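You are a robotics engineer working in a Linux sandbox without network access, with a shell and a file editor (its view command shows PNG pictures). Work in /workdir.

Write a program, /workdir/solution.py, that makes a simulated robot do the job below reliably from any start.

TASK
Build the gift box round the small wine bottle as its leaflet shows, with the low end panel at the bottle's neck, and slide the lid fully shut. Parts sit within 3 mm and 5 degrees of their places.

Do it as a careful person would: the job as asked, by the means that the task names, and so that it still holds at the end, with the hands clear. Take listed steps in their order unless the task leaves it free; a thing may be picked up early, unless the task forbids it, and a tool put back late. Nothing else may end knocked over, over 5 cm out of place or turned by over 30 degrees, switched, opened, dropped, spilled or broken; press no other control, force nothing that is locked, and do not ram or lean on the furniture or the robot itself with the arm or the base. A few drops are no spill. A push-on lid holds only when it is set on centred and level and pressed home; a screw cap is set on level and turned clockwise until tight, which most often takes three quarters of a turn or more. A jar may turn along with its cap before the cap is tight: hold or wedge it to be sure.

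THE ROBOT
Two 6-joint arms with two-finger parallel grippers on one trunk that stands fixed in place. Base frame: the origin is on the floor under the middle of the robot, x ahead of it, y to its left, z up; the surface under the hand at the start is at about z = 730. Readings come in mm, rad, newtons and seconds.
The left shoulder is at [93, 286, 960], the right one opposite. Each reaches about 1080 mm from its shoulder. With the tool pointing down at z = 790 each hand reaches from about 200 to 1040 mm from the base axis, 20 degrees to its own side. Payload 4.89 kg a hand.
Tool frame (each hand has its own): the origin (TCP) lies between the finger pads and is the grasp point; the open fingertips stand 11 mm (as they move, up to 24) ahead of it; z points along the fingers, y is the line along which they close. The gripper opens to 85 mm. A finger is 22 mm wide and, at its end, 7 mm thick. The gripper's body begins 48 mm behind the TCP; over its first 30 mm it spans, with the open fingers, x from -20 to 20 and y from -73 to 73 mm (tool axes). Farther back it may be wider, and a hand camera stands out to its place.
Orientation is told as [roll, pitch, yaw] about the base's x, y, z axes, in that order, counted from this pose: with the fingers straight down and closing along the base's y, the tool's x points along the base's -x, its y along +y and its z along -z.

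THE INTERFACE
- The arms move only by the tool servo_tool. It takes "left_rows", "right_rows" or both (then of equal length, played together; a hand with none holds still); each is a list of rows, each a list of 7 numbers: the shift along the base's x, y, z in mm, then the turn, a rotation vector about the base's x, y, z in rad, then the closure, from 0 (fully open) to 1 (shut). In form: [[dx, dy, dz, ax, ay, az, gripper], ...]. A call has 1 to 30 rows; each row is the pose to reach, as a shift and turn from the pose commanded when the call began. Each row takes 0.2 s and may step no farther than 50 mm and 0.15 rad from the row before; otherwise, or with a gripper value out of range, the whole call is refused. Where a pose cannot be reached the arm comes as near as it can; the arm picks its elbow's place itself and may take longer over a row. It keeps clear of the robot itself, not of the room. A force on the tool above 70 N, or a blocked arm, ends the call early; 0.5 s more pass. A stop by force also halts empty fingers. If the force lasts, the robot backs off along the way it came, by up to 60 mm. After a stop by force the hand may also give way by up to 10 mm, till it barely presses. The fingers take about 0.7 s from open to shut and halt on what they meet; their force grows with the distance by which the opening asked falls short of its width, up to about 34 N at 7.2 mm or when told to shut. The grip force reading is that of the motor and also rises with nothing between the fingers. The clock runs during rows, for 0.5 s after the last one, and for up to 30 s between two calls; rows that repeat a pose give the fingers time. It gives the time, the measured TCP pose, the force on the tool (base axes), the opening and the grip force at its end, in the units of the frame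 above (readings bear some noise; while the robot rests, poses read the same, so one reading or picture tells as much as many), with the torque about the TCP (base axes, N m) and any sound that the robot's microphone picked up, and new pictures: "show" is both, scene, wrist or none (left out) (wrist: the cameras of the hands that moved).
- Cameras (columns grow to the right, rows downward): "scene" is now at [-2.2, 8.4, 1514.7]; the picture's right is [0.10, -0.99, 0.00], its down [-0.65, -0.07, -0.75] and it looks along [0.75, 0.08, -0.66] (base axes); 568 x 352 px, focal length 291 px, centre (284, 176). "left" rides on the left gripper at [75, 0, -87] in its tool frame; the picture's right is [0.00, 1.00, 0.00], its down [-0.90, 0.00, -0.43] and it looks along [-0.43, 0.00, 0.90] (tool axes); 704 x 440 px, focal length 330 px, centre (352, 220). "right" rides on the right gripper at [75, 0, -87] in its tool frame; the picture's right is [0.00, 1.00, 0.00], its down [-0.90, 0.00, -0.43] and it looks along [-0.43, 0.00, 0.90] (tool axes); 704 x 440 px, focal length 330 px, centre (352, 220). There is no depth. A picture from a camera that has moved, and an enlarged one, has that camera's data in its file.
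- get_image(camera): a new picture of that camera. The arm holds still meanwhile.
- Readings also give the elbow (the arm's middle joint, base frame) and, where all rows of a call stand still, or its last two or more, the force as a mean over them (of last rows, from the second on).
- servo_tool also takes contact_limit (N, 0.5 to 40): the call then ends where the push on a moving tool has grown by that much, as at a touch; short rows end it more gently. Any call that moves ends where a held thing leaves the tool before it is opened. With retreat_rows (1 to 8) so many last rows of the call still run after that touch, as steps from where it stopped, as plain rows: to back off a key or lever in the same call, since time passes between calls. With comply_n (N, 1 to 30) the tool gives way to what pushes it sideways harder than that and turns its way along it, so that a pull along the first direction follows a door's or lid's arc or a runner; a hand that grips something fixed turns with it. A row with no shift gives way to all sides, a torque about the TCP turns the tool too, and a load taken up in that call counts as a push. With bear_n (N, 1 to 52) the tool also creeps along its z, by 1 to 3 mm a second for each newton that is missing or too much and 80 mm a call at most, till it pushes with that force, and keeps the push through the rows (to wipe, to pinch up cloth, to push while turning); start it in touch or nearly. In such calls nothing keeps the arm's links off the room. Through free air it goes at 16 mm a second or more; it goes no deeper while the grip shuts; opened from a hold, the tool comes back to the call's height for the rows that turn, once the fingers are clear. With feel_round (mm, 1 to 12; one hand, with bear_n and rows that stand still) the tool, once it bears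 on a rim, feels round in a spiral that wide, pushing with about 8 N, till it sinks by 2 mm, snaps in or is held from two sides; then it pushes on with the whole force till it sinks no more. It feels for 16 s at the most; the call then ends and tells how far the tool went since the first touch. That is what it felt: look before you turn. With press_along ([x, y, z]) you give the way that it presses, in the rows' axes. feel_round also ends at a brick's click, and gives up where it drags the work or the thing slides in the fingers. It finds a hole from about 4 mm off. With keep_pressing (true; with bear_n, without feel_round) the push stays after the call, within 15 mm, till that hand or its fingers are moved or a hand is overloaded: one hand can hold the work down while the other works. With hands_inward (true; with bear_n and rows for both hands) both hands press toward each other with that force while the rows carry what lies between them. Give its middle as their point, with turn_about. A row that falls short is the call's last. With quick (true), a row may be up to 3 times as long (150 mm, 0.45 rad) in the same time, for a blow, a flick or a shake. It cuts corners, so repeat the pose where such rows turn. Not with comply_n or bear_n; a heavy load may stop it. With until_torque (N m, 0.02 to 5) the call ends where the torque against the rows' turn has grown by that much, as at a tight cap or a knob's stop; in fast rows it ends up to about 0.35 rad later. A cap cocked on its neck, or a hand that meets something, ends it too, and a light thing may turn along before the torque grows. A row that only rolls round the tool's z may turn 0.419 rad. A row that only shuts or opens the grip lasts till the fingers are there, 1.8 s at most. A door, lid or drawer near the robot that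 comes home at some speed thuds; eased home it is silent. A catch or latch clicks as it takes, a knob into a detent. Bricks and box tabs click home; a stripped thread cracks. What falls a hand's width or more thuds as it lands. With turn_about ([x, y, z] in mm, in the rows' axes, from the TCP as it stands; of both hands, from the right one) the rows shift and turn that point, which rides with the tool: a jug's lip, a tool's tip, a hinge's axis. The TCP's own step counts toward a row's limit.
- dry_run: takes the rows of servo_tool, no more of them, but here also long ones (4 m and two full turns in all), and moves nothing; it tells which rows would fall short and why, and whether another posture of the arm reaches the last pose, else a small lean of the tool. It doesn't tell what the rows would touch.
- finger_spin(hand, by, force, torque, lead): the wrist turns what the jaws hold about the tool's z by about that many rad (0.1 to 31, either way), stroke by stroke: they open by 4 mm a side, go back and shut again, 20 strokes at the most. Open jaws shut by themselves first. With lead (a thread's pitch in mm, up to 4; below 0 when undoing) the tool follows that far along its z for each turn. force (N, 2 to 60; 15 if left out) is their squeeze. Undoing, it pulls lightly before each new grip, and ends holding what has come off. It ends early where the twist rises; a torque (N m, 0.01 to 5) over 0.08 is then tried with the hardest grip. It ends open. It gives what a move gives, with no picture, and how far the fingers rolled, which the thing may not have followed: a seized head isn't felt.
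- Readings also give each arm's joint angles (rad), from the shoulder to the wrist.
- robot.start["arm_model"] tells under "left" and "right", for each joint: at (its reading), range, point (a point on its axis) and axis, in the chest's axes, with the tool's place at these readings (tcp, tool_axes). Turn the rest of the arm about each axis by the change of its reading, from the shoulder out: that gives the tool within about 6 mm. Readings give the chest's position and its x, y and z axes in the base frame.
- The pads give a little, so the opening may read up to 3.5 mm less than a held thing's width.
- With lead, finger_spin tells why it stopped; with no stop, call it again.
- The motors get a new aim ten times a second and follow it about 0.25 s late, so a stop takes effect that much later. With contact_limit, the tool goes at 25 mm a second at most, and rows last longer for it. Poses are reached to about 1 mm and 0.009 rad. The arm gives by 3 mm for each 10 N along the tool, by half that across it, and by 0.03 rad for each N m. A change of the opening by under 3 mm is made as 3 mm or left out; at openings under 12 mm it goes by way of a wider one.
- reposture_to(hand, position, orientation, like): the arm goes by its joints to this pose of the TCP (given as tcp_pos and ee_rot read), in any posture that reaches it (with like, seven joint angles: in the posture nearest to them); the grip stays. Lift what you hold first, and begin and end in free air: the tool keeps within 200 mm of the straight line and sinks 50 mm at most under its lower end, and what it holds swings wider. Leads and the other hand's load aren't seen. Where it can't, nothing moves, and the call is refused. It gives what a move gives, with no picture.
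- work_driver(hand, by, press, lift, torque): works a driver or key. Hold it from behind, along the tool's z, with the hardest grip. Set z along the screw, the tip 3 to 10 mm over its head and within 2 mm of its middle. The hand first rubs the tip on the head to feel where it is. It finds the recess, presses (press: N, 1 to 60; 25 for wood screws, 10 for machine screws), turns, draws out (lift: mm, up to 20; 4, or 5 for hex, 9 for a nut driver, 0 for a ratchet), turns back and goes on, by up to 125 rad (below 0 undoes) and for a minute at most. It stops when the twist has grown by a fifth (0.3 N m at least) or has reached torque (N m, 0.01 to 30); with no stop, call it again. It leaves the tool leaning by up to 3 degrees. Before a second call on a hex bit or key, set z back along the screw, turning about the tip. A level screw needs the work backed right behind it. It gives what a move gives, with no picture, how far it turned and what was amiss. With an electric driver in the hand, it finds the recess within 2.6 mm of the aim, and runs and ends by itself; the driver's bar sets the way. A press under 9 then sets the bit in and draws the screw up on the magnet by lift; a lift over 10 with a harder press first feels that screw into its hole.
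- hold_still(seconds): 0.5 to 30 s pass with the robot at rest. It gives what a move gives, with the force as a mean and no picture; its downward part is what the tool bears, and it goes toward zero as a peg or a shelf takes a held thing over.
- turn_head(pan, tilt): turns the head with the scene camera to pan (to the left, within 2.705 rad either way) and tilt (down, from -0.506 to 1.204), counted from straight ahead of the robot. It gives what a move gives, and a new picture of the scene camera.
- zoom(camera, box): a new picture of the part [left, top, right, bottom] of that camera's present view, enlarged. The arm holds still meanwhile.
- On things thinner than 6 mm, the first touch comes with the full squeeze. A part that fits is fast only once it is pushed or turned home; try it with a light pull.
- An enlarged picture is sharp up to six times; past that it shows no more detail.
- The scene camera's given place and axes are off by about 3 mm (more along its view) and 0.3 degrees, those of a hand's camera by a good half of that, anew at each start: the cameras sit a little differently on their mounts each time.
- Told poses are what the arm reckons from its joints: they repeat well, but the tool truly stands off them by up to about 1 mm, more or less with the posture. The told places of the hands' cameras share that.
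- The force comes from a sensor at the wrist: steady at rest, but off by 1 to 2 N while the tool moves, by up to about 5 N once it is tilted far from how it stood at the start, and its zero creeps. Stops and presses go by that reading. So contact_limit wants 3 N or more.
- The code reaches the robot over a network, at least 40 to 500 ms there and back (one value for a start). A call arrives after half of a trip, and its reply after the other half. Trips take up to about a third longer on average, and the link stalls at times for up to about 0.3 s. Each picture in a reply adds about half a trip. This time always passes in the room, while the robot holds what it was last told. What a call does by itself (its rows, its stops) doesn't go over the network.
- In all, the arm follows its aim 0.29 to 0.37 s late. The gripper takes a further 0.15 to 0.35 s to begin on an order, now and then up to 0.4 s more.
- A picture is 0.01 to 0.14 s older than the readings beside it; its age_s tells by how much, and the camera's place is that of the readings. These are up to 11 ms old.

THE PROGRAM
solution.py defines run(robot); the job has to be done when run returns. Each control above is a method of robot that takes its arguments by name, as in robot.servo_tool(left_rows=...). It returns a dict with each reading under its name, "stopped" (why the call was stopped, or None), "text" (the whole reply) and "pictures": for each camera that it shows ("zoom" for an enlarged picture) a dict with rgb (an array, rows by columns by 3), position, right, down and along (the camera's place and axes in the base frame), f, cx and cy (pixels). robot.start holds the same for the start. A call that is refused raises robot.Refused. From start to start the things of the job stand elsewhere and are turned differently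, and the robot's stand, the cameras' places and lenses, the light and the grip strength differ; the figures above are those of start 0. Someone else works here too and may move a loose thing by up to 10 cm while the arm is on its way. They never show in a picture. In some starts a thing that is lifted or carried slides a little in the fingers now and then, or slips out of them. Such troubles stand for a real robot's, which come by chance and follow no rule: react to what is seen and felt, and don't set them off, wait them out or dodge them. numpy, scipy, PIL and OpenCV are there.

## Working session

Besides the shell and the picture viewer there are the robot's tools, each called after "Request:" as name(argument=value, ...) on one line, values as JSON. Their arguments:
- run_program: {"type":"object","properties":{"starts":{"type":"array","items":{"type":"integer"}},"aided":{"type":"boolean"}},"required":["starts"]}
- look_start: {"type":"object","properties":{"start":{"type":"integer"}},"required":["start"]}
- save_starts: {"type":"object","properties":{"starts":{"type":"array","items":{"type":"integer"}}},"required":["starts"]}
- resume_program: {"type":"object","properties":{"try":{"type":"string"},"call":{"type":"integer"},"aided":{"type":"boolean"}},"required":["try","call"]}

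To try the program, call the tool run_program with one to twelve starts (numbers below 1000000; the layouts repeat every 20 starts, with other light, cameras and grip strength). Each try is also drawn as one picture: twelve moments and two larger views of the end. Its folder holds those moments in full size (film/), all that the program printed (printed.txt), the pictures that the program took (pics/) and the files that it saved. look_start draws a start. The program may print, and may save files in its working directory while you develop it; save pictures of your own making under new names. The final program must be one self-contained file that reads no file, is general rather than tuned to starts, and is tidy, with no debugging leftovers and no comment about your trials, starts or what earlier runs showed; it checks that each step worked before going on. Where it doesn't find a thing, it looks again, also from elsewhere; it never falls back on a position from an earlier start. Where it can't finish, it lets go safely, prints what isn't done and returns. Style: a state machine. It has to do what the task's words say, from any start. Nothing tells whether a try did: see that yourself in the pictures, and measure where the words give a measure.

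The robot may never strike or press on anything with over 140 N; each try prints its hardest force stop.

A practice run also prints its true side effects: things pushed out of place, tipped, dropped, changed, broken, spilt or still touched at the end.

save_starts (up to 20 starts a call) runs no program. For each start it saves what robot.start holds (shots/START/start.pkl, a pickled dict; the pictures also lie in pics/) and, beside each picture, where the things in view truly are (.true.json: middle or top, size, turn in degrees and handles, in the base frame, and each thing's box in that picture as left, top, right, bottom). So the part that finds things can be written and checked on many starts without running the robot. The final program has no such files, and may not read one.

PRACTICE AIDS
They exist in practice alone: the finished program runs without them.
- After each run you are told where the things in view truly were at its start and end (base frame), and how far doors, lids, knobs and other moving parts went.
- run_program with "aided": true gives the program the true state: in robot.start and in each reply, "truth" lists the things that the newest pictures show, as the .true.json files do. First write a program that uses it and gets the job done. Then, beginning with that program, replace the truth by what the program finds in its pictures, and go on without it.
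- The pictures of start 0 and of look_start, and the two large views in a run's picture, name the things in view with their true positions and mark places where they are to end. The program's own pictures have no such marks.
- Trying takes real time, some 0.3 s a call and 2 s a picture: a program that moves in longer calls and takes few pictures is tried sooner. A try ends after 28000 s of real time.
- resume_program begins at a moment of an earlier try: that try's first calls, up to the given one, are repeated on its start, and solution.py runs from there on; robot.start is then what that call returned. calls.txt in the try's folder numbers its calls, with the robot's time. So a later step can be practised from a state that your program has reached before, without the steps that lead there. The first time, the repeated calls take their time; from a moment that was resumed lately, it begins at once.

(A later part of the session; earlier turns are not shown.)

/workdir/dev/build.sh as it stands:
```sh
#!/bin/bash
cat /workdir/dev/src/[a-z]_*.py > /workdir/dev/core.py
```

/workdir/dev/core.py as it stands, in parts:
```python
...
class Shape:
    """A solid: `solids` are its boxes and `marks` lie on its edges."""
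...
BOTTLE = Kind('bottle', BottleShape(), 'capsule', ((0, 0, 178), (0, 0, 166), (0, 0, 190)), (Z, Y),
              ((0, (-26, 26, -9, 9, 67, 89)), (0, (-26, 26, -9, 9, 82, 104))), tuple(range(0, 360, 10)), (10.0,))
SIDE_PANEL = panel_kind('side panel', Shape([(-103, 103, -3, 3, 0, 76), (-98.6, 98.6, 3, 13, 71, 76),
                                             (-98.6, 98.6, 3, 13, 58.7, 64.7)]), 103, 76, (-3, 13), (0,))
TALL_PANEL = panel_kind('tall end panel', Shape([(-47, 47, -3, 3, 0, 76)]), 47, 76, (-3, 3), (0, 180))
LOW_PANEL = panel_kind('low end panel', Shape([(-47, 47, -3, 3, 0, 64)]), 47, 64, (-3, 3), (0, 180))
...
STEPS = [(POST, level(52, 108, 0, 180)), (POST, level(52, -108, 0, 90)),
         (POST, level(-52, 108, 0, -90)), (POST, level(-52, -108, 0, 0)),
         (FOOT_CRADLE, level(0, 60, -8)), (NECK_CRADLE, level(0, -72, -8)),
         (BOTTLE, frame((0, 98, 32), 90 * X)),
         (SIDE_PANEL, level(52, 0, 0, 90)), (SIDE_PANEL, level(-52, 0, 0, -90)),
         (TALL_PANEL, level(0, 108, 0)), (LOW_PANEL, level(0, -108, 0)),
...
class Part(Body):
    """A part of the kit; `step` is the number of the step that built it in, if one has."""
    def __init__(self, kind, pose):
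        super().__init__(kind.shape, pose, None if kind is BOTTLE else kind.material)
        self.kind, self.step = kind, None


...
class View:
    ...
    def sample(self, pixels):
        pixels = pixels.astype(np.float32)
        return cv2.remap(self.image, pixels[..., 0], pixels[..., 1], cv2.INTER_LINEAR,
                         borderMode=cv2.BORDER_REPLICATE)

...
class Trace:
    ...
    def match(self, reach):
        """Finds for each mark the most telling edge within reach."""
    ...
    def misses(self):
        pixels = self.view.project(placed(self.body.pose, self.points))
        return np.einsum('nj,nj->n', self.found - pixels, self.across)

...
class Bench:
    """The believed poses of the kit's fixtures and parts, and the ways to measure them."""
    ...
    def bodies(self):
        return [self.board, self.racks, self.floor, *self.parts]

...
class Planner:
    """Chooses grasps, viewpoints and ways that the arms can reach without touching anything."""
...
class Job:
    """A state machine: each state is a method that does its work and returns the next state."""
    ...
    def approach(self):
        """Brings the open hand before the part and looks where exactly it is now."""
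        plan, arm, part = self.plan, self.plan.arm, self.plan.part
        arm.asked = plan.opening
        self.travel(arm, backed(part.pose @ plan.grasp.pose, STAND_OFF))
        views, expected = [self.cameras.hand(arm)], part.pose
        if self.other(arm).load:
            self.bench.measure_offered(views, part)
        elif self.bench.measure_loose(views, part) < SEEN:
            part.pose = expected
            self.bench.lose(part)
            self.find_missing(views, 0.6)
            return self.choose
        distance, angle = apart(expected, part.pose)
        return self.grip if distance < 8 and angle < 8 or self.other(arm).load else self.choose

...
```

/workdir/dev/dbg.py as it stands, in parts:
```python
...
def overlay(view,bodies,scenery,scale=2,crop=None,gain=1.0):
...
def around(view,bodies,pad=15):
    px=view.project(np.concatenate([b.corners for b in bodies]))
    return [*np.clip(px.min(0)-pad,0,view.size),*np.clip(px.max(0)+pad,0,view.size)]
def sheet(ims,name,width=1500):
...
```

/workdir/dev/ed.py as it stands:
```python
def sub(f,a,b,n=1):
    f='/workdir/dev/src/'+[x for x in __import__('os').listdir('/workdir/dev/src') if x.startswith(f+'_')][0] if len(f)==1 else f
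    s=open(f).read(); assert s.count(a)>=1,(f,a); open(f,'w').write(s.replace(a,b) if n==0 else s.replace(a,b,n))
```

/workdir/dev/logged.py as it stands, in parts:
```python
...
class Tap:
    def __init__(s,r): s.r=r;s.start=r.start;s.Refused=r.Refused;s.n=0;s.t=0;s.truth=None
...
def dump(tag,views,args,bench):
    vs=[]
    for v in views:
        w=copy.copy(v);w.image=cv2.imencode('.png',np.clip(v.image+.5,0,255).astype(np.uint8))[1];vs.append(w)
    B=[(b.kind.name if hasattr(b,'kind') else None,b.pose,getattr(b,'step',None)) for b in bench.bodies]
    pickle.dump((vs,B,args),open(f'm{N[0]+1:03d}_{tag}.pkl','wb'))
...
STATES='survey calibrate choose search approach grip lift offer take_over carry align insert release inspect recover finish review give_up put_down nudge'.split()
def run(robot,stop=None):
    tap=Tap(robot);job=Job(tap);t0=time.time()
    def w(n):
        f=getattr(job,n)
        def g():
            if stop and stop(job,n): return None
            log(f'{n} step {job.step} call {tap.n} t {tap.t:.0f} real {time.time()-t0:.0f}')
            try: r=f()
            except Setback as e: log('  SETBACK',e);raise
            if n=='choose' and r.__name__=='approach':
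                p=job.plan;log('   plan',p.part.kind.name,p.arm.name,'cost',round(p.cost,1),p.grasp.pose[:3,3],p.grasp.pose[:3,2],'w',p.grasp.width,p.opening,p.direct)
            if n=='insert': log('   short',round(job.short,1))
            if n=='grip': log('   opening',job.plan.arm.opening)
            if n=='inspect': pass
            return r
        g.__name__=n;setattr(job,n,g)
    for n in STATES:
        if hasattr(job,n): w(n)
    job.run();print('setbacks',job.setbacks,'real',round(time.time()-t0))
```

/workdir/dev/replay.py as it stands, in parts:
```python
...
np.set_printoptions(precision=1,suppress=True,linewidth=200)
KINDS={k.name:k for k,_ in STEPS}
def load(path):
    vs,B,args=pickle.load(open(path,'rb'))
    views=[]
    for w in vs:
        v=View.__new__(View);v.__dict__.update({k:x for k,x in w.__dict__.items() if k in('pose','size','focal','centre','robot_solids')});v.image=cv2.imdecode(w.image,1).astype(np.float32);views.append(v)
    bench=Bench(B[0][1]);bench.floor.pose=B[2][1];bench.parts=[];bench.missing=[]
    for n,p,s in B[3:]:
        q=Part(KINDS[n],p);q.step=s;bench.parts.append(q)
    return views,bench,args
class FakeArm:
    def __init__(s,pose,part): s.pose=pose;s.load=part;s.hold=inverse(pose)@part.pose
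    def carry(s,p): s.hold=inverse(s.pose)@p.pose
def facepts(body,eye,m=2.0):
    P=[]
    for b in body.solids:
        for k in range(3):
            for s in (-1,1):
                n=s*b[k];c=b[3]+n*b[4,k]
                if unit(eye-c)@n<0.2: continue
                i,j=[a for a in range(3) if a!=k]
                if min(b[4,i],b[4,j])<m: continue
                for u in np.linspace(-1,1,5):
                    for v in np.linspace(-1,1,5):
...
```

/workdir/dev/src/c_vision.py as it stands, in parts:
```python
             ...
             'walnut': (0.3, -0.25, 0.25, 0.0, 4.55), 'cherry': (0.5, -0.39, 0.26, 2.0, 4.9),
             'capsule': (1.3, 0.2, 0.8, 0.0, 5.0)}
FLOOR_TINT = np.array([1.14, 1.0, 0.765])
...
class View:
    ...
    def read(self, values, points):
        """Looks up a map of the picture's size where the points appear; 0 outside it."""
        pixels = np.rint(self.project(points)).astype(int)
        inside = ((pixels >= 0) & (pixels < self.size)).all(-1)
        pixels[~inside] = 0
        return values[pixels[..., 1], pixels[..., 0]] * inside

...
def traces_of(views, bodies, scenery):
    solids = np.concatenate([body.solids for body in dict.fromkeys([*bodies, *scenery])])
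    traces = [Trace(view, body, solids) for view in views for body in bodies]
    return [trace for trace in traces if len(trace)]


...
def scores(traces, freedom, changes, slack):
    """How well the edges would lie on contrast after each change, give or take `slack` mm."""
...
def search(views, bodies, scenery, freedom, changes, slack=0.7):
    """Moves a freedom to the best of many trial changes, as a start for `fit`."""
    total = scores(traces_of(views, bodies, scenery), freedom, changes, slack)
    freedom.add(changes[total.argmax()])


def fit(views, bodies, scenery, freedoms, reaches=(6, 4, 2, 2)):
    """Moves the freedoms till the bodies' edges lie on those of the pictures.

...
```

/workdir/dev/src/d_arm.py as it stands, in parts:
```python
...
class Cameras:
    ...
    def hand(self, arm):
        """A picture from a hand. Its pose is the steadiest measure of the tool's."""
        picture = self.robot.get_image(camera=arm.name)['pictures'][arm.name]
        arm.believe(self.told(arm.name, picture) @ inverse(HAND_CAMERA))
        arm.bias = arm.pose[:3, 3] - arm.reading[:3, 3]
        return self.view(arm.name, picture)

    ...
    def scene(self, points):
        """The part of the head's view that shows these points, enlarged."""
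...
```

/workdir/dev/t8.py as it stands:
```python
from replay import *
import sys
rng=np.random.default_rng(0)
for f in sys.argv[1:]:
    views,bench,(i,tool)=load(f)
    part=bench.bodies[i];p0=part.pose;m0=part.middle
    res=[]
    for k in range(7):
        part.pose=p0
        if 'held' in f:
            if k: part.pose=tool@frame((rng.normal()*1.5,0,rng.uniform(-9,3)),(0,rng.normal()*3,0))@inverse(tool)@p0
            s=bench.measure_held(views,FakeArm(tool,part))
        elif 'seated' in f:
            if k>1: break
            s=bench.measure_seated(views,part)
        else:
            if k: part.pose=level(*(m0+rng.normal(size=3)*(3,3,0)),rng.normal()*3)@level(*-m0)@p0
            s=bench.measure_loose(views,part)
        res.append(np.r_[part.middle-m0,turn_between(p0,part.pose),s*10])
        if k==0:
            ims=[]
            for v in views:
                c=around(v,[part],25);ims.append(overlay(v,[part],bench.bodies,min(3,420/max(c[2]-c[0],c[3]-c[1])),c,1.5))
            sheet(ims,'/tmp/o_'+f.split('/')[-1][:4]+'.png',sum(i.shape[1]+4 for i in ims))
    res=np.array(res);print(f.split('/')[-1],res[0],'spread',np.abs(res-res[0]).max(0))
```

```bash
cd /workdir/runs/014_start1; grep -v -E '^(lift|carry|release|insert|grip|approach|align|inspect) ' log.txt | cut -c1-170 | tail -n +8
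```

```text
   6 locate foot cradle (array([548. , 509.6, 744.4]), array([-0.,  0.,  1.]), np.float64(97.0)) 0.93 0.7s
choose step 0 call 24 t 57 real 33
   plan corner post left cost 1.0 [ 0.   0.  72.9] [ 0. -0. -1.] w 18.0 38.0 True
   7 loose d [ 0.2 -0.7 -0.1] [-0.  -0.2 -0.4] sup [0.94] 0.94 at [603.9 -97.2 791.1] 0.0s
     f [604.8 -96.  828.3] [-0.2 -0.1 -0.2] [ 3. -3.  0.]
   opening 18.1
     f [604.7 -95.9 858.7] [ 0.1 -0.1 -0.5] [ 0.  3. -1.]
   7 box d [0.2 0.1 0.4] [-0.  0.  0.] sup [0.94, 1.0] 0.98 at [734.4 118.3 750.3] 0.1s
   8 held d [ 0.5 -0.7  1.2] [-0.1  0.1  0.6] sup [0.9, 0.81] 0.85 at [787.3 225.8 822.2] 0.1s
     f [786.6 228.  858. ] [ 0.1 -0.3 -0.4] [4. 1. 1.]
     f [786.6 228.1 828.2] [0.3 0.  2.3] [3. 0. 1.]
   short -0.4
   8 box d [-0.8 -0.1 -0. ] [-0.  -0.   0.1] sup [0.98, 0.98] 0.98 at [733.7 118.2 750.3] 0.1s
   9 seated d [ 0.2 -0.1 -0.1] [ 0.1 -0.  -0.1] sup [0.89, 0.81] 0.84 at [785.9 226.  791.5] 0.1s
choose step 0 call 38 t 90 real 59
   plan corner post right cost 0.4 [ 0.   0.  72.9] [ 0. -0. -1.] w 18.0 38.0 True
   10 loose d [ 1.4  0.7 -0. ] [0.3 0.2 0.2] sup [0.9] 0.9 at [ 604.7 -245.8  791.1] 0.0s
     f [ 605.5 -244.8  829.9] [0.  0.3 0.4] [-5. -1.  0.]
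   opening 18.1
     f [ 605.3 -245.   859.7] [ 0.4 -0.3 -0.2] [ 4.  6. -2.]
   10 box d [ 0.5 -0.2 -0.7] [ 0.1 -0.1  0. ] sup [0.97, 1.0] 0.93 at [734.2 117.9 749.6] 0.1s
   11 held d [-0.  -0.4 -0.6] [0.5 0.3 0.2] sup [0.9, 0.94] 0.92 at [785.7   9.5 821.3] 0.1s
     f [785.6  11.8 859.8] [ 0.2 -0.2  0.1] [ 3.  2. -1.]
     f [785.9  11.8 830.2] [ 0.  -0.1  0.6] [1. 0. 0.]
   short -0.4
   11 box d [0.2 0.3 0.1] [ 0. -0.  0.] sup [0.97, 1.0] 0.92 at [734.3 118.2 749.8] 0.1s
   12 seated d [-0.3  0.4  0.4] [ 0.1 -0.4  0.4] sup [0.91, 0.93] 0.92 at [786.   10.6 791.4] 0.1s
choose step 1 call 53 t 123 real 82
   plan corner post left cost 1.3 [ 0.   0.  72.9] [ 0. -0. -1.] w 18.0 38.0 True
   13 loose d [ 1.3 -0.1 -0. ] [ 0.3 -0.1 -0.2] sup [1.0] 1.0 at [ 604.9 -146.6  791.1] 0.0s
     f [ 605.4 -145.8  828.3] [0.2 0.1 0.2] [0. 2. 2.]
   opening 18.1
     f [ 605.3 -146.2  858.4] [-0.1 -0.3 -0.5] [ 5. -2.  0.]
   13 box d [-1.  -0.9 -0.1] [-0.1  0.  -0.2] sup [0.99, 0.99] 0.96 at [733.4 117.4 749.7] 0.1s
   14 held d [ 1.  -0.4 -0.9] [0.3 0.7 0. ] sup [0.91, 0.87] 0.89 at [682.7 225.5 820.9] 0.1s
     f [681.5 227.1 859. ] [ 0.5 -0.6  0.1] [8. 7. 0.]
     f [681.6 227.1 828.4] [-0.2 -0.1  0.4] [ 1. -4.  2.]
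   short -0.4
   14 box d [-0.   0.3  0.2] [0.1 0.  0.1] sup [0.99, 0.96] 0.94 at [733.4 117.6 749.9] 0.1s
   15 seated d [ 0.6 -0.2 -0.5] [ 0.2 -0.2  0.2] sup [0.93, 0.82] 0.86 at [682.  225.5 790.7] 0.1s
choose step 2 call 68 t 158 real 106
   plan corner post right cost 0.4 [ 0.   0.  72.9] [ 0. -0. -1.] w 18.0 38.0 True
   16 loose d [ 1.   0.1 -0. ] [ 0.1 -0.2 -0.1] sup [0.98] 0.98 at [ 604.4 -196.4  791.1] 0.0s
     f [ 603.9 -196.   829.7] [-0.2  0.1  0.7] [-3. -4. -1.]
   opening 18.1
     f [ 604.3 -196.4  859.2] [-0.4 -0.3  0.2] [ 4. -6. -2.]
   16 box d [ 0.4  0.3 -0.3] [-0.   0.   0.2] sup [1.0, 1.0] 0.93 at [733.8 117.9 749.7] 0.1s
   17 held d [ 0.4  0.4 -0.1] [-0.4  0.1 -0.2] sup [0.93, 0.97] 0.95 at [681.    9.8 820.7] 0.1s
     f [682.2  10.2 859. ] [0. 0. 0.] [-2. -3. -1.]
     f [682.1  10.  829.5] [-0.1  0.   1. ] [ 4. -2. -1.]
   short -0.4
   17 box d [ 0.2 -0.1  0. ] [-0. -0.  0.] sup [0.99, 1.0] 0.92 at [733.9 117.9 749.7] 0.1s
   18 seated d [ 0.1  0.1 -0.2] [0.  0.3 0.3] sup [0.94, 1.0] 0.97 at [682.4   9.9 790.6] 0.1s
choose step 3 call 83 t 189 real 128
   plan foot cradle left cost 0.0 [ 0.   0.  26.2] [ 0. -0. -1.] w 70.0 85.0 True
   19 loose d [ 0.1 -0.3  0. ] [0.4 0.  0.3] sup [0.9] 0.9 at [548.1 509.2 744.4] 0.0s
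     f [548.8 511.3 755.4] [ 0.2 -0.3  0.6] [4. 3. 0.]
   opening 70.0
     f [548.7 511.1 784.9] [ 0.2 -0.1 -0.4] [ 3.  3. -2.]
   19 box d [-0.9 -0.2  0.7] [ 0.1 -0.1 -0.1] sup [0.89, 0.98] 0.91 at [733.  117.6 750.4] 0.1s
   20 held d [-0.6  0.6  1.6] [-0.7  0.2  0. ] sup [0.93, 0.0] 0.93 at [732.9 178.4 793.7] 0.1s
     f [734.3 179.  802.3] [ 0.2 -0.3  0.4] [4. 3. 0.]
     f [734.1 178.8 773.5] [-0.5 -0.2  3.6] [ 3. -7.  1.]
   short -0.4
   20 box d [0.2 0.2 0. ] [ 0.  0. -0.] sup [0.95, 0.97] 0.92 at [733.2 117.8 750.4] 0.2s
   21 seated d [0.1 0.2 0.5] [-0.  -0.1 -0.3] sup [0.96, 0.81] 0.89 at [733.2 178.  763.5] 0.1s
choose step 4 call 98 t 223 real 151
   plan neck cradle left cost 1.1 [ 0.   0.  35.8] [ 0. -0. -1.] w 44.0 64.0 True
   22 loose d [-0.  -0.5  0.1] [-0.  -0.1  0.1] sup [0.85] 0.85 at [619.9 354.  766. ] 0.0s
     f [620.5 355.5 781.4] [ 0.1 -0.2  0.5] [ 3.  1. -1.]
   opening 44.0
     f [620.5 355.5 811.7] [ 0.3 -0.1 -0.3] [ 2.  4. -2.]
   22 box d [ 0.7  0.6 -0.2] [-0.1  0.1  0. ] sup [0.94, 0.93] 0.9 at [733.9 118.5 750.3] 0.2s
   23 held d [ 0.6 -0.5  2.1] [ 0.   0.  -0.2] sup [0.74, 0.25] 0.76 at [733.3  45.2 799.8] 0.1s
     f [734.6  48.3 811.1] [-0.1 -0.7  0.4] [11. -3. -2.]
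     f [734.6  47.9 782.1] [ 0.  -0.2  2.6] [ 5. -4.  1.]
   short -0.4
   23 box d [ 0.   0.1 -0.1] [ 0. -0. -0.] sup [0.91, 0.89] 0.89 at [734.  118.6 750.1] 0.2s
   24 seated d [ 0.3  0.1 -0. ] [0.5 0.2 0. ] sup [0.79, 0.93] 0.83 at [734.3  46.7 767.6] 0.1s
choose step 5 call 112 t 251 real 169
   plan bottle right cost 8.0 [ 0.   6.7 83.2] [ 0.  -0.8 -0.6] w 52.0 72.0 True
   25 loose d [0.1 0.5 0.1] [0.8 0.8 0.4] sup [0.89] 0.89 at [ 807.6 -302.1  840.9] 0.0s
     f [ 809.4 -307.6  825.7] [-2.8 -2.2  4.5] [-23. -47. -34.]
   opening 51.7
     f [ 809.7 -307.4  856.2] [-3.3 -1.4  0. ] [-24. -51. -38.]
   25 box d [-0.1 -0.7 -0.6] [0.1 0.  0.1] sup [0.87, 0.92] 0.88 at [733.8 117.9 749.6] 0.1s
   26 held d [ 0.8  0.9 -0.9] [-0.3  0.  -0.2] sup [0.64, 0.83] 0.76 at [734.6 119.7 820.1] 0.1s
     f [733.3 132.1 828.3] [-2.5 -1.  -0.4] [-14. -33. -19.]
     f [732.9 132.1 796.6] [-1.7 -1.   1.9] [-28. -30. -14.]
   short -0.4
   26 box d [ 0.1 -0.4 -0.1] [-0.   0.1  0. ] sup [0.96, 0.95] 0.87 at [733.9 117.5 749.5] 0.2s
   27 seated d [-0.2 -1.2  0.4] [-0.9 -0.  -0. ] sup [0.79, 0.89] 0.82 at [733.8 116.3 788.9] 0.1s
choose step 6 call 128 t 293 real 198
   plan side panel left cost 0.1 [-0.  5. 82.] [ 0.  0. -1.] w 16.0 36.0 True
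   28 loose d [ 0.6 -4.3  0. ] [-0.1  0.  -0. ] sup [0.98] 0.98 at [790.7 413.8 785.4] 0.0s
     f [791.6 415.3 827.8] [ 0.1 -0.2  0.5] [3. 4. 0.]
   opening 16.0
     f [791.2 415.2 868. ] [ 0.2 -0.2 -0.8] [ 4.  2. -2.]
   28 box d [-0.2  1.   0.7] [ 0.  -0.1 -0. ] sup [0.9, 0.98] 0.9 at [733.7 118.5 750.2] 0.2s
   29 held d [ 1.3 -4.2  0.8] [ 0.1 -1.3 -0.2] sup [0.99, 0.94] 0.95 at [782.5 113.2 893.1] 0.2s
     f [781.1 123.8 935.1] [ 0.3 -0.6 -0.5] [ 9.  3. -2.]
   29 box d [ 0.2 -0.1 -0.1] [-0. -0. -0.] sup [0.85, 0.95] 0.88 at [733.9 118.4 750.1] 0.2s
   30 held d [-0.1 -0.  -0.1] [-0.   0.1  0. ] sup [0.97, 0.92] 0.93 at [780.7 118.  893.6] 0.2s
     f [781.1 124.6 934.1] [ 0.3 -0.5 -0.2] [10.  3. -2.]
     f [781.7 124.7 837. ] [ 0.9 -0.7  2.2] [ 4. -3.  7.]
   short -0.4
   30 box d [-0.1 -0.1  0.2] [0.  0.1 0. ] sup [0.95, 0.93] 0.9 at [733.7 118.2 750.4] 0.2s
   31 seated d [-0.7  0.4  0.2] [-0.1  0.4 -0.1] sup [0.97, 0.94] 0.95 at [780.1 118.7 795.5] 0.1s
choose step 7 call 147 t 337 real 231
   plan side panel left cost 0.0 [-0.  5. 82.] [ 0.  0. -1.] w 16.0 36.0 True
   32 loose d [ 0.8 -4.   0. ] [-0.1 -0.2 -0. ] sup [0.93] 0.93 at [735.9 414.2 785.4] 0.0s
     f [736.6 416.  827.5] [-0.4 -0.4  0.3] [ 5. -5. -2.]
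   opening 16.0
     f [736.1 415.8 867.1] [ 0.2 -0.5 -0.9] [ 8.  3. -3.]
   32 box d [-0.6 -0.8 -0.4] [ 0.  -0.2 -0.1] sup [0.45, 0.91] 0.87 at [733.1 117.4 749.9] 0.2s
   33 held d [-0.7  3.1  1.2] [-0.1  0.4 -0.1] sup [0.99, 1.0] 1.0 at [685.6 121.5 894.7] 0.1s
     f [687.4 115.6 933.3] [-0.1 -0.2 -0.3] [ 4. -1. -1.]
   33 box d [ 0.   0.1 -0.1] [0. 0. 0.] sup [0.5, 0.93] 0.88 at [733.2 117.5 749.9] 0.2s
   34 held d [-0.1 -0.   0.2] [-0.   0.1 -0. ] sup [0.97, 0.98] 0.98 at [685.5 117.5 892.3] 0.1s
     f [687.4 115.4 934. ] [ 0.1  0.  -0.4] [1. 1. 0.]
     f [687.4 114.9 836.8] [-1.  -0.5  2.4] [ 7. 17. -3.]
   short -0.4
   34 box d [ 0.  -0.3  0.2] [-0.   0.1  0. ] sup [0.87, 0.97] 0.92 at [733.2 117.3 750.1] 0.2s
   35 seated d [ 0.3 -0.4  0.4] [-0.1  0.2 -0.1] sup [0.93, 0.92] 0.93 at [686.5 116.8 795.5] 0.1s
choose step 8 call 164 t 374 real 261
   plan tall end panel left cost 0.7 [-23.5   0.   81.9] [ 0.  0. -1.] w 6.0 26.0 True
   36 loose d [-1.  -1.1  0. ] [-0.4  0.  -0.2] sup [0.98] 0.98 at [673.9 353.2 785.4] 0.0s
     f [674.8 377.8 827.2] [ 0.2 -0.5  0.2] [ 8.  4. -1.]
  SETBACK the fingers have missed the tall end panel
recover step 9 call 170 t 389 real 270
choose step 9 call 170 t 389 real 270
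   plan tall end panel left cost 0.7 [-23.5   0.   81.9] [ 0.  0. -1.] w 6.0 26.0 True
   37 loose d [-0.3  0.2  0. ] [ 0.   0.2 -0.1] sup [1.0] 1.0 at [673.7 353.4 785.5] 0.0s
     f [675.1 377.8 826.9] [ 0.3 -0.2  0.5] [4. 5. 0.]
  SETBACK the fingers have missed the tall end panel
```

```bash
cd /workdir/dev; cat > st.py <<'E'
import sys,cv2,glob
from dbg import sheet
run=glob.glob('/workdir/runs/'+sys.argv[1]+'*')[0]
ims=[cv2.imread(glob.glob(f'{run}/m{int(n):03d}_*.jpg')[0]) for n in sys.argv[2:]]
sheet(ims,'/tmp/a.png',1500)
E
python st.py 014 28 29 36 23 26
```

```text
(no output)
```

View /tmp/a.png

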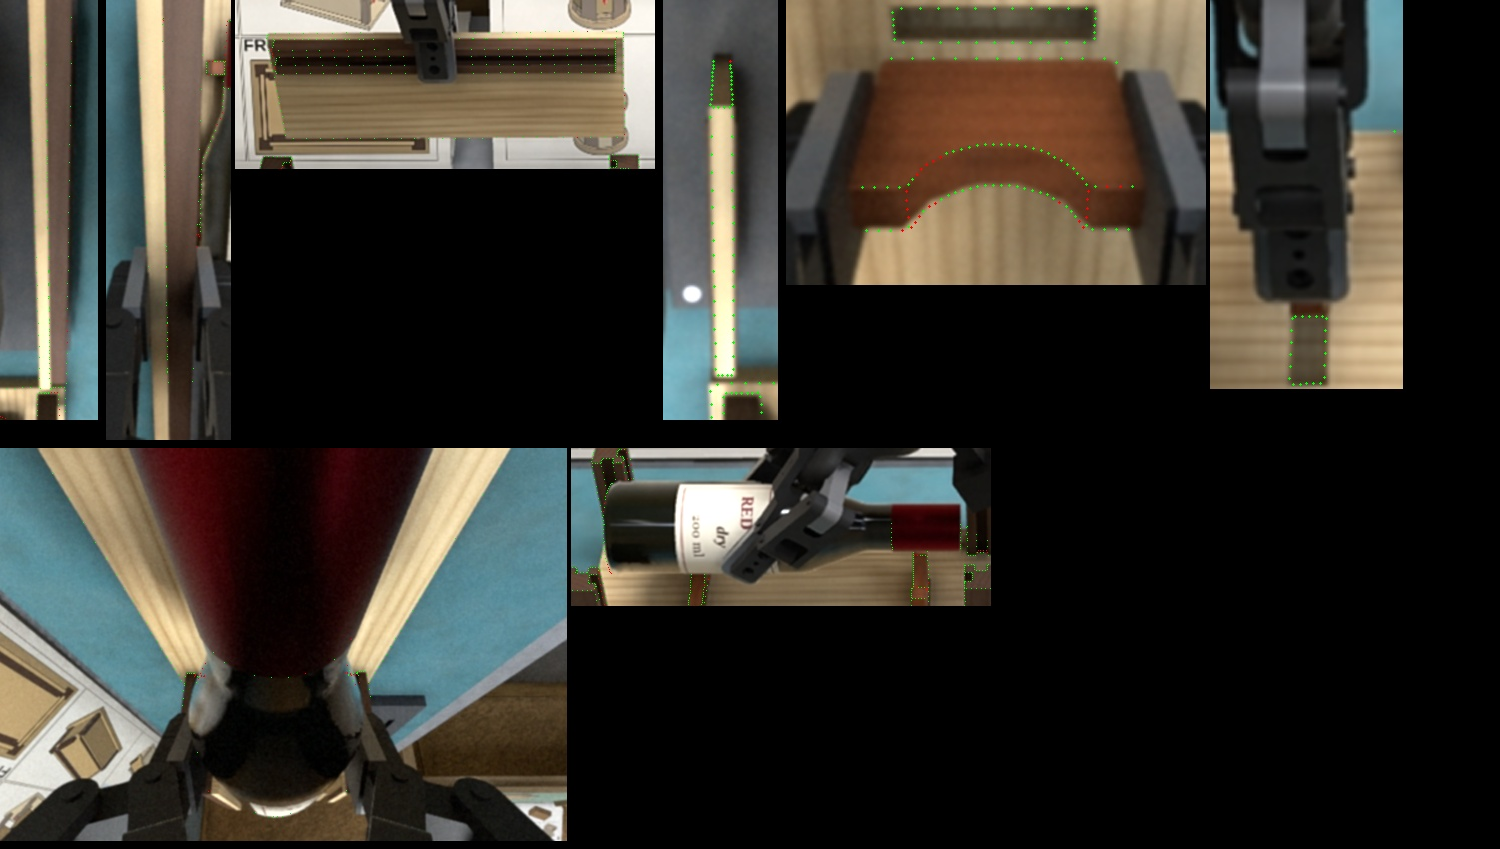

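```bash
cd /workdir/dev; cat > t10.py <<'E'
from replay import *
ims=[]
for f,kind in (('m036_loose',TALL_PANEL),('m032_loose',TALL_PANEL),('m022_loose',TALL_PANEL),('m019_loose',LOW_PANEL),('m004_head',TALL_PANEL)):
    views,bench,_=load('../runs/014_start1/'+f+'.pkl')
    part=[p for p in bench.parts if p.kind is kind][0]
    v=views[-1]
    c=around(v,[part],12);ims.append(overlay(v,[],bench.bodies,min(5,600/max(c[2]-c[0],c[3]-c[1])),c,1.3))
views,bench,(i,_)=load('../runs/014_start1/m028_loose.pkl');v=views[0];part=bench.bodies[i]
ims.append(overlay(v,[part],bench.bodies,5,(310,340,400,440),1.5))
sheet(ims,'/tmp/a.png',1500)
E
python t10.py
```

```text
(no output)
```

View /tmp/a.png

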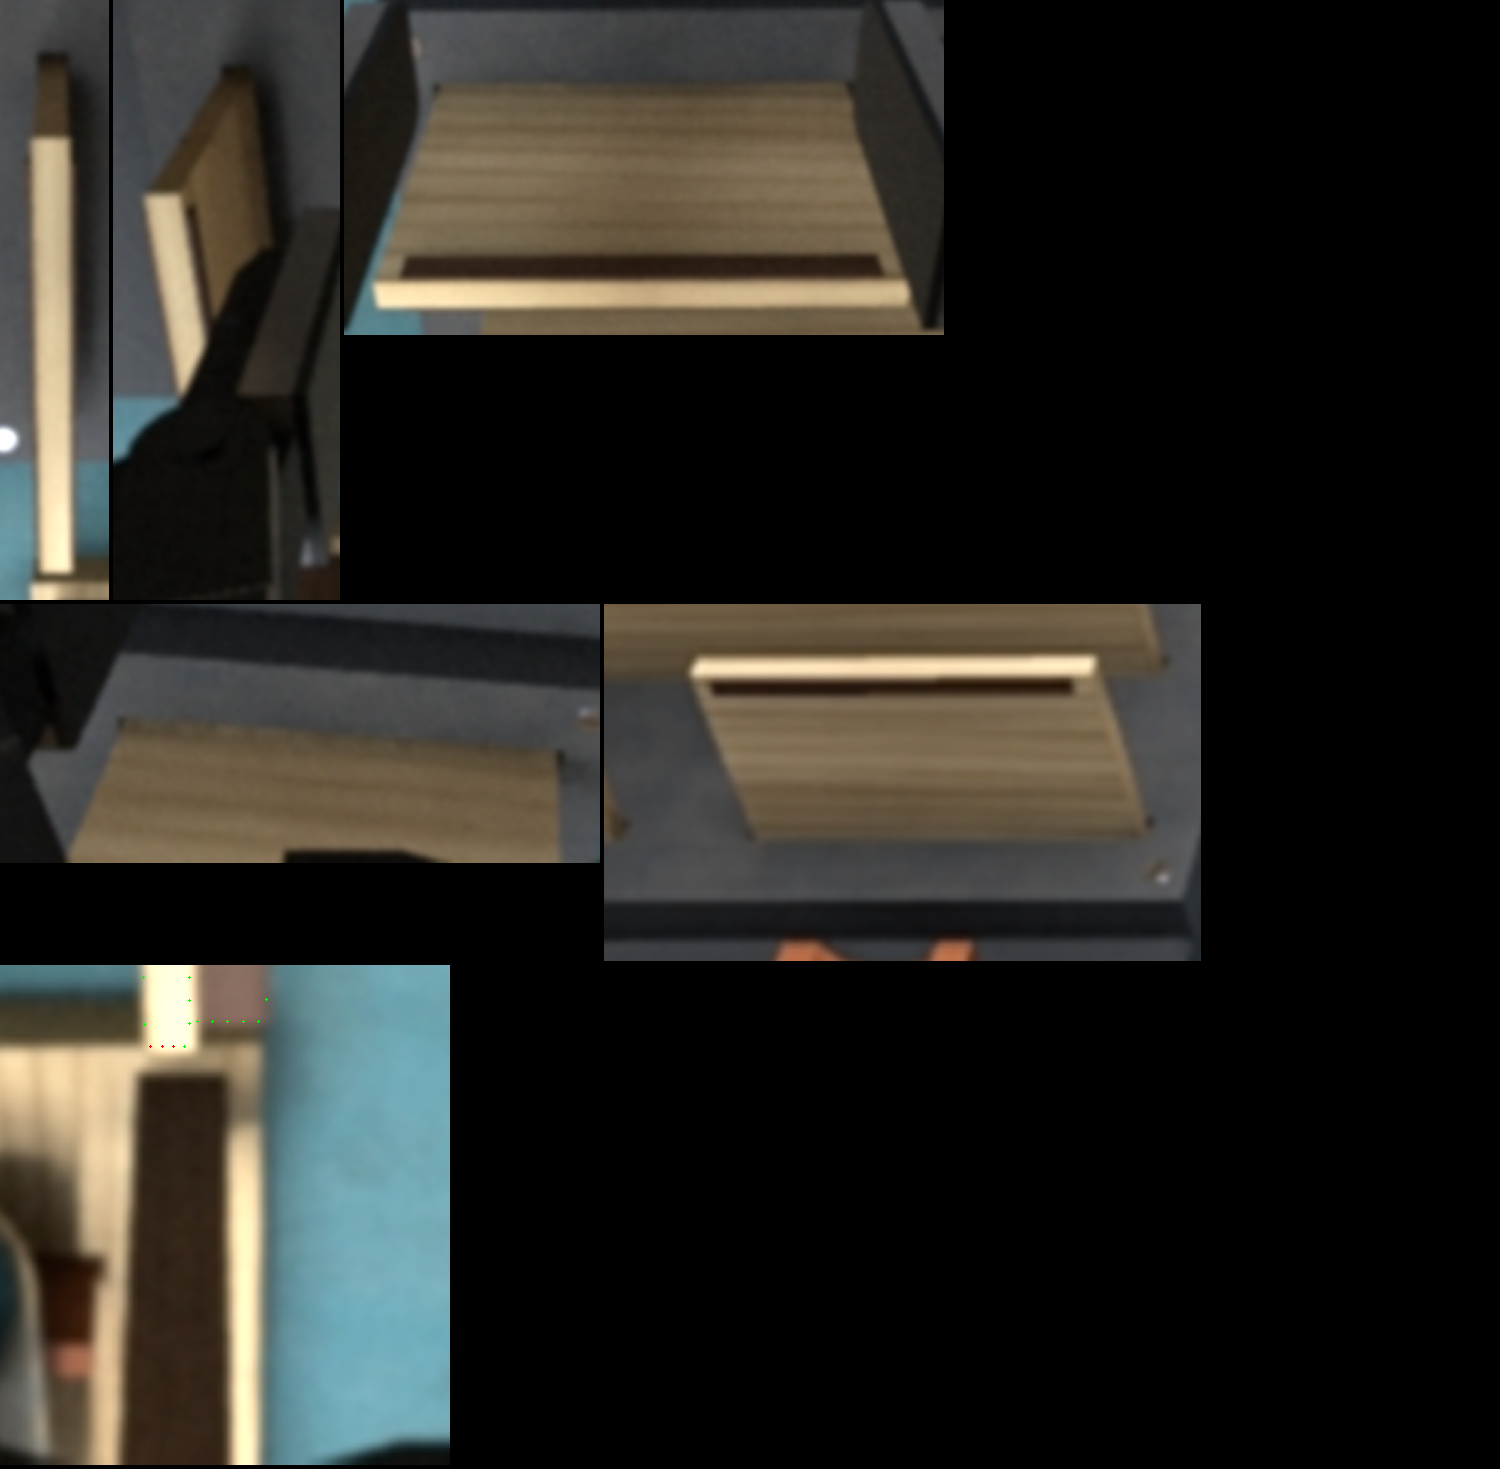

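```bash
cd /workdir/dev; python - <<'E'
from ed import sub
sub('b',"Shape([(-47, 47, -3, 3, 0, 76)]), 47, 76, (-3, 3)","Shape([(-47, 47, -3, 3, 0, 76)]), 47, 76, (-4, 4)")
sub('b',"super().__init__(kind.shape, pose, None if kind is BOTTLE else kind.material)","super().__init__(kind.shape, pose, {BOTTLE: None, SIDE_PANEL: 'wood'}.get(kind, kind.material))")
sub('c',"             'capsule': (1.3","             'wood': (0.24, -0.27, 0.27, 0.0, 6.0), 'capsule': (1.3")
sub('c','''    """Moves a freedom to the best of many trial changes, as a start for `fit`."""
    total = scores(traces_of(views, bodies, scenery), freedom, changes, slack)
''','''    """Moves a freedom to the best of many trial changes, as a start for `fit`.

    Where the pictures leave a doubt, things are taken to have stayed in place.
    """
    total = scores(traces_of(views, bodies, scenery), freedom, changes, slack)
    total += 3 * np.exp(-np.sum((freedom.value + changes) ** 2, 1) / 8)
''')
sub('g',"views, expected = [self.cameras.hand(arm)], part.pose","views, expected = [self.cameras.hand(arm), self.cameras.scene(part.corners)], part.pose")
f='/workdir/dev/logged.py'
sub(f,"def run(robot,stop=None):\n    tap=Tap(robot);job=Job(tap);t0=time.time()\n",'''KINDS={k.name:k for k,_ in STEPS}
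def save(job,n):
    b,c=job.bench,job.cameras;o=copy.copy(c.overview);o.image=None
    pickle.dump(dict(board=b.board.pose,floor=b.floor.pose,parts=[(p.kind.name,p.pose,p.step) for p in b.parts],missing=[(k.name,x) for k,x in b.missing],
        mounts=c.mounts,shifts=c.shifts,gains=c.gains,overview=o,arms=[(a.bias,a.asked) for a in job.arms]),open(f'cp{n}.pkl','wb'))
def restore(robot,path):
    d=pickle.load(open(path,'rb'))
    run=os.path.dirname(path);st=pickle.load(open(run+'/start.pkl','rb'));now=robot.start
    tap=Tap(robot);tap.start={**st,**{k:v for k,v in now.items() if k!='pictures'}};job=Job(tap)
    b=job.bench=Bench(d['board']);b.floor.pose=d['floor'];b.parts=[];job.planner=Planner(b,job.arms)
    for n,p,s in d['parts']: q=Part(KINDS[n],p);q.step=s;b.parts.append(q)
    b.missing=[(KINDS[n],x) for n,x in d['missing']];c=job.cameras
    c.mounts,c.shifts,c.gains,c.overview=d['mounts'],d['shifts'],d['gains'],d['overview']
    for a,(bias,asked) in zip(job.arms,d['arms']): a.bias=bias;a.asked=asked;a.read(tap.start)
    job.survey=job.choose;tap.n=int(path.split('/cp')[1][:-4])
    pickle.dump(st,open('start.pkl','wb'))
    return tap,job
def run(robot,stop=None,cp=None):
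    if cp: tap,job=restore(robot,cp)
    else:
        tap=Tap(robot);job=Job(tap);pickle.dump(dict(robot.start),open('start.pkl','wb'))
    t0=time.time()
''')
sub(f,"            try: r=f()\n","            if n=='choose': save(job,tap.n)\n            try: r=f()\n")
sub(f,"if n=='choose' and r.__name__","if n=='choose' and r and r.__name__")
E
bash build.sh; python t8.py ../runs/014_start1/m0{28,32,29,33,23,26,25}*.pkl
```

```text
m028_loose.pkl [ 0.6 -0.7  0.  -0.1  0.  -0.   9.8] spread [0.  3.6 0.  0.  0.  0.  0.4]
m032_loose.pkl [ 0.8 -0.4  0.  -0.  -0.1 -0.   9.9] spread [0.  3.6 0.  0.  0.  0.  0.3]
m029_held.pkl [ 1.3 -4.2  0.8  0.1 -1.3 -0.2  9.5] spread [0. 0. 0. 0. 0. 0. 0.]
m033_held.pkl [-0.7  3.1  1.2 -0.1  0.4 -0.1 10. ] spread [0. 0. 0. 0. 0. 0. 0.]
m023_held.pkl [ 0.6 -0.5  2.1  0.   0.  -0.3  7.5] spread [0.  0.  0.1 0.  0.1 0.  0. ]
m026_held.pkl [ 0.7  0.9 -0.9 -0.3  0.  -0.2  7.6] spread [0.8 0.8 6.3 9.9 0.1 0.5 2.5]
m025_loose.pkl [0.2 0.5 0.  0.7 0.9 0.1 8.7] spread [0.2 0.1 0.  0.  0.1 4.8 1.7]
```

Request:
run_program(starts=[5])

```text
start 5: the program ran to its end; ended at 129 s after 55 calls; force stops 0; side effects: gift post0 is still touched; picture: runs/015_start5/film.png
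truly, at the start (base frame, mm): grooved walnut corner post middle [555.0, -195.0, 790.0], turned 0.0 degrees; grooved walnut corner post middle [555.0, -245.0, 790.0], turned -90.0 degrees; grooved walnut corner post middle [555.0, -295.0, 790.0], turned -90.0 degrees; grooved walnut corner post middle [555.0, -345.0, 790.0], turned -180.0 degrees; railed side panel middle [686.0, 320.0, 785.0], turned -90.0 degrees; railed side panel middle [741.0, 320.0, 785.0], turned -90.0 degrees; tall end panel middle [625.0, 256.0, 785.0], turned -90.0 degrees; low end panel middle [625.0, 384.0, 779.0], turned -90.0 degrees; bottle neck cradle middle [570.0, 256.0, 766.0], turned -90.0 degrees; bottle foot cradle middle [495.0, 433.0, 734.0], turned 78.0 degrees; small wine bottle middle [682.0, -549.0, 756.0], turned 0.0 degrees; small sliding lid middle [665.0, -266.0, 769.0], turned -90.0 degrees; gift box leaflet middle [939.0, 245.0, 863.0], turned -90.0 degrees; teal kit board middle [670.0, 20.0, 748.0], turned -90.0 degrees; mortised gift box floor middle [685.0, 20.0, 749.0], turned -90.0 degrees; ice pail leaflet middle [939.0, -205.0, 863.0], turned -90.0 degrees
truly, at the end (base frame, mm): grooved walnut corner post middle [737.0, -88.0, 796.0], turned 90.0 degrees; grooved walnut corner post middle [555.0, -245.0, 790.0], turned -90.0 degrees; grooved walnut corner post middle [555.0, -295.0, 790.0], turned -90.0 degrees; grooved walnut corner post middle [737.0, 128.0, 790.0], turned 179.0 degrees; railed side panel middle [686.0, 320.0, 785.0], turned -90.0 degrees; railed side panel middle [741.0, 320.0, 785.0], turned -90.0 degrees; tall end panel middle [625.0, 256.0, 785.0], turned -90.0 degrees; low end panel middle [625.0, 384.0, 779.0], turned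 -90.0 degrees; bottle neck cradle middle [570.0, 256.0, 766.0], turned -90.0 degrees; bottle foot cradle middle [495.0, 433.0, 734.0], turned 78.0 degrees; small sliding lid middle [665.0, -266.0, 769.0], turned -90.0 degrees; mortised gift box floor middle [685.0, 20.0, 749.0], turned -90.0 degrees; teal kit board middle [670.0, 20.0, 748.0], turned -90.0 degrees; ice pail leaflet middle [939.0, -205.0, 863.0], turned -90.0 degrees; gift box leaflet middle [939.0, 245.0, 863.0], turned -90.0 degrees
Setback: the corner post sticks 5 mm before its seat
Setback: the corner post sticks 4 mm before its seat
setbacks [1, 1, 0, 0, 0, 0, 0, 0, 0, 0, 0, 0, 0] real 83
```

```bash
cd /workdir/runs/015_start5; grep -v -E '^(lift|carry|release|insert|grip|approach|align|inspect) ' log.txt | cut -c1-190
```

```text
survey step 0 call 0 t 0 real 0
calibrate step 0 call 3 t 8 real 4
   1 kit d [ 2.4  1.7 -2.6] [-0.  -0.   0.3] sup [0.98, 0.0, 0.99]  at [687.4  21.7 746.4] 0.1s
   2 kit d [-2.4 -2.7  2.4] [-0.   0.  -0.4] sup [1.0, 1.0, 1.0, 1.0] [-1.2  0.3  3.9 -0.3  0.5  2.9] at [685.   19.  748.8] 0.3s
   3 kit d [-1.2  0.1  1.2] [-0. -0.  0.] sup [1.0, 1.0, 1.0, 0.98] [ 0.1 -0.6 -0.3 -1.1  0.5  0.9] at [683.7  19.1 750. ] 0.3s
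   4 head d [0. 0. 0.] [0. 0. 0.] sup [0.98, 0.0, 0.95] [-0.7 -1.2 -3.6 -1.   2.3  1.8] at [683.7  19.1 750. ] 0.5s
   5 locate bottle (array([ 679.9, -549.9,  757. ]), array([-0., -1.,  0.]), np.float64(-2.0)) 0.72 0.4s
   6 locate foot cradle (array([493.8, 432.2, 735. ]), array([-1. ,  0.2, -0. ]), np.float64(-102.0)) 0.97 0.8s
choose step 0 call 24 t 60 real 33
   plan corner post right cost 1.2 [ 0.   0.  72.9] [ 0. -0. -1.] w 18.0 38.0 True
   7 loose d [ 0.9 -0.2 -0.1] [-0.1  0.2  0.3] sup [0.93, 0.93] 0.93 at [ 554.1 -345.9  791.2] 0.1s
     f [ 556.  -346.   829.6] [-0.2  0.3  0.7] [-4. -3.  1.]
   opening 17.9
     f [ 555.7 -345.6  859.2] [-0.1 -0.3  0.7] [ 3. -3. -1.]
   7 box d [ 0.4 -0.   0.3] [-0.   0.   0.1] sup [0.99, 0.84] 0.89 at [684.1  19.1 750.4] 0.1s
   8 held d [ 0.5  0.8 -0.5] [-0.6  0.2  0.1] sup [0.89, 0.83] 0.86 at [736.2 127.9 820.3] 0.1s
     f [736.9 126.1 861.3] [ 0.1 -0.2  0.4] [ 1.  2. -1.]
   ! 35 stopped in row 12 (right hand): the force on the tool changed by as much as was asked; the commanded pose now lies on th []
     f [737.1 125.8 835. ] [ 0.1 -0.3  0.7] [-4. 15.  0.]
  SETBACK the corner post sticks 5 mm before its seat
recover step 0 call 35 t 90 real 54
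     f [736.9 126.  860.3] [ 0.4  0.1 -0.1] [-2.  7. -1.]
   8 box d [-0.   0.2  0. ] [-0.  -0.  -0.1] sup [0.98, 0.89] 0.92 at [684.1  19.2 750.4] 0.1s
   9 held d [ 0.  -0.2  0.5] [ 0.4 -0.   0.1] sup [0.79, 0.81] 0.8 at [736.5 127.  821.9] 0.1s
     f [737.  126.1 860. ] [ 0.2  0.3 -0.1] [-6.  4. -2.]
     f [737.2 126.7 829.6] [0.8 0.3 1.2] [-6. 12.  0.]
   short -0.4
   9 box d [-0.  -0.2  0. ] [ 0. -0.  0.] sup [0.95, 0.89] 0.91 at [684.   19.  750.4] 0.1s
   10 seated d [-0.   0.3  0. ] [0.  0.1 0.2] sup [0.97, 0.82] 0.9 at [736.2 127.1 791.7] 0.1s
choose step 0 call 44 t 102 real 65
   plan corner post right cost 0.4 [ 0.   0.  72.9] [ 0. -0. -1.] w 18.0 38.0 True
   11 loose d [ 0.1 -0.   0.1] [-0.2 -0.2  0.1] sup [0.99, 0.84] 0.91 at [ 553.6 -195.7  791.4] 0.1s
     f [ 554.5 -195.3  829.3] [ 0.4 -0.2  0.9] [ 4.  5. -3.]
   opening 17.9
     f [ 554.6 -195.4  859.5] [0.4 0.3 0.5] [-4.  4. -3.]
   11 box d [-0.4  0.1 -0.1] [ 0.  -0.1  0.1] sup [0.99, 1.0] 0.94 at [683.6  19.1 750.3] 0.1s
   12 held d [ 1.2 -0.6 -1.6] [ 0.3  0.5 -0.1] sup [0.97, 0.93] 0.95 at [736.5 -89.8 820.1] 0.1s
     f [735.4 -87.8 860.8] [0.3 0.  0.2] [-1.  2. -3.]
   ! 55 stopped in row 12 (right hand): the force on the tool changed by as much as was asked; the commanded pose now lies on th []
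     f [736.4 -87.9 835.3] [ 1.5 -0.5  0.4] [ 7. 23. -2.]
  SETBACK the corner post sticks 4 mm before its seat
```

```bash
cd /workdir/dev; cat > t11.py <<'E'
from replay import *
import core
np.set_printoptions(precision=2)
def raw(f):
    views,bench,a=load(f); return views,bench,a
for f in sorted(glob.glob('../runs/01[45]*/m*_seated.pkl'))[:4]+sorted(glob.glob('../runs/015*/m*_[sh]e[al]*.pkl'))[1:]+['../runs/014_start1/m036_loose.pkl','../runs/014_start1/m021_seated.pkl']:
    views,bench,(i,tool)=load(f);part=bench.bodies[i];row=[]
    for v in views:
        im=v.image.copy()
        for g in (1,1.5,2.2):
            v.image=255*(im/255)**g
            old=part.material;part.material=None
            t=traces_of([v],[part],bench.bodies)[0];t.match(2);m=t.misses();part.material=old
            ok=(t.strength>0.9)&(np.abs(m)<1.8)
            # signed by whether the inside is darker
            a=v.sample((t.pixels+3*t.across)[None])[0].sum(1);b=v.sample((t.pixels-3*t.across)[None])[0].sum(1)
            sg=np.sign(b-a)
            row.append((m*sg)[ok].mean())
    print(f[8:],np.array(row))
E
python t11.py
```

```text
014_start1/m009_seated.pkl [ 0.3   0.16  0.17  0.24  0.14 -0.02]
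014_start1/m012_seated.pkl [ 0.14 -0.02 -0.14  0.04 -0.11 -0.35]
014_start1/m015_seated.pkl [ 0.36  0.13 -0.17  0.15  0.02 -0.09]
014_start1/m018_seated.pkl [ 0.29  0.13 -0.08  0.03 -0.09 -0.24]
015_start5/m008_held.pkl [0.08 0.19 0.14 0.13 0.23 0.19]
015_start5/m009_held.pkl [0.19 0.17 0.26 0.36 0.1  0.17]
015_start5/m010_seated.pkl [0.3  0.18 0.04 0.21 0.14 0.  ]
015_start5/m012_held.pkl [ 0.31  0.2  -0.11  0.14 -0.03 -0.38]
014_start1/m036_loose.pkl [-1.21 -0.91  0.08]
014_start1/m021_seated.pkl [-0.01 -0.18 -0.35 -0.42 -0.48 -0.59]
```

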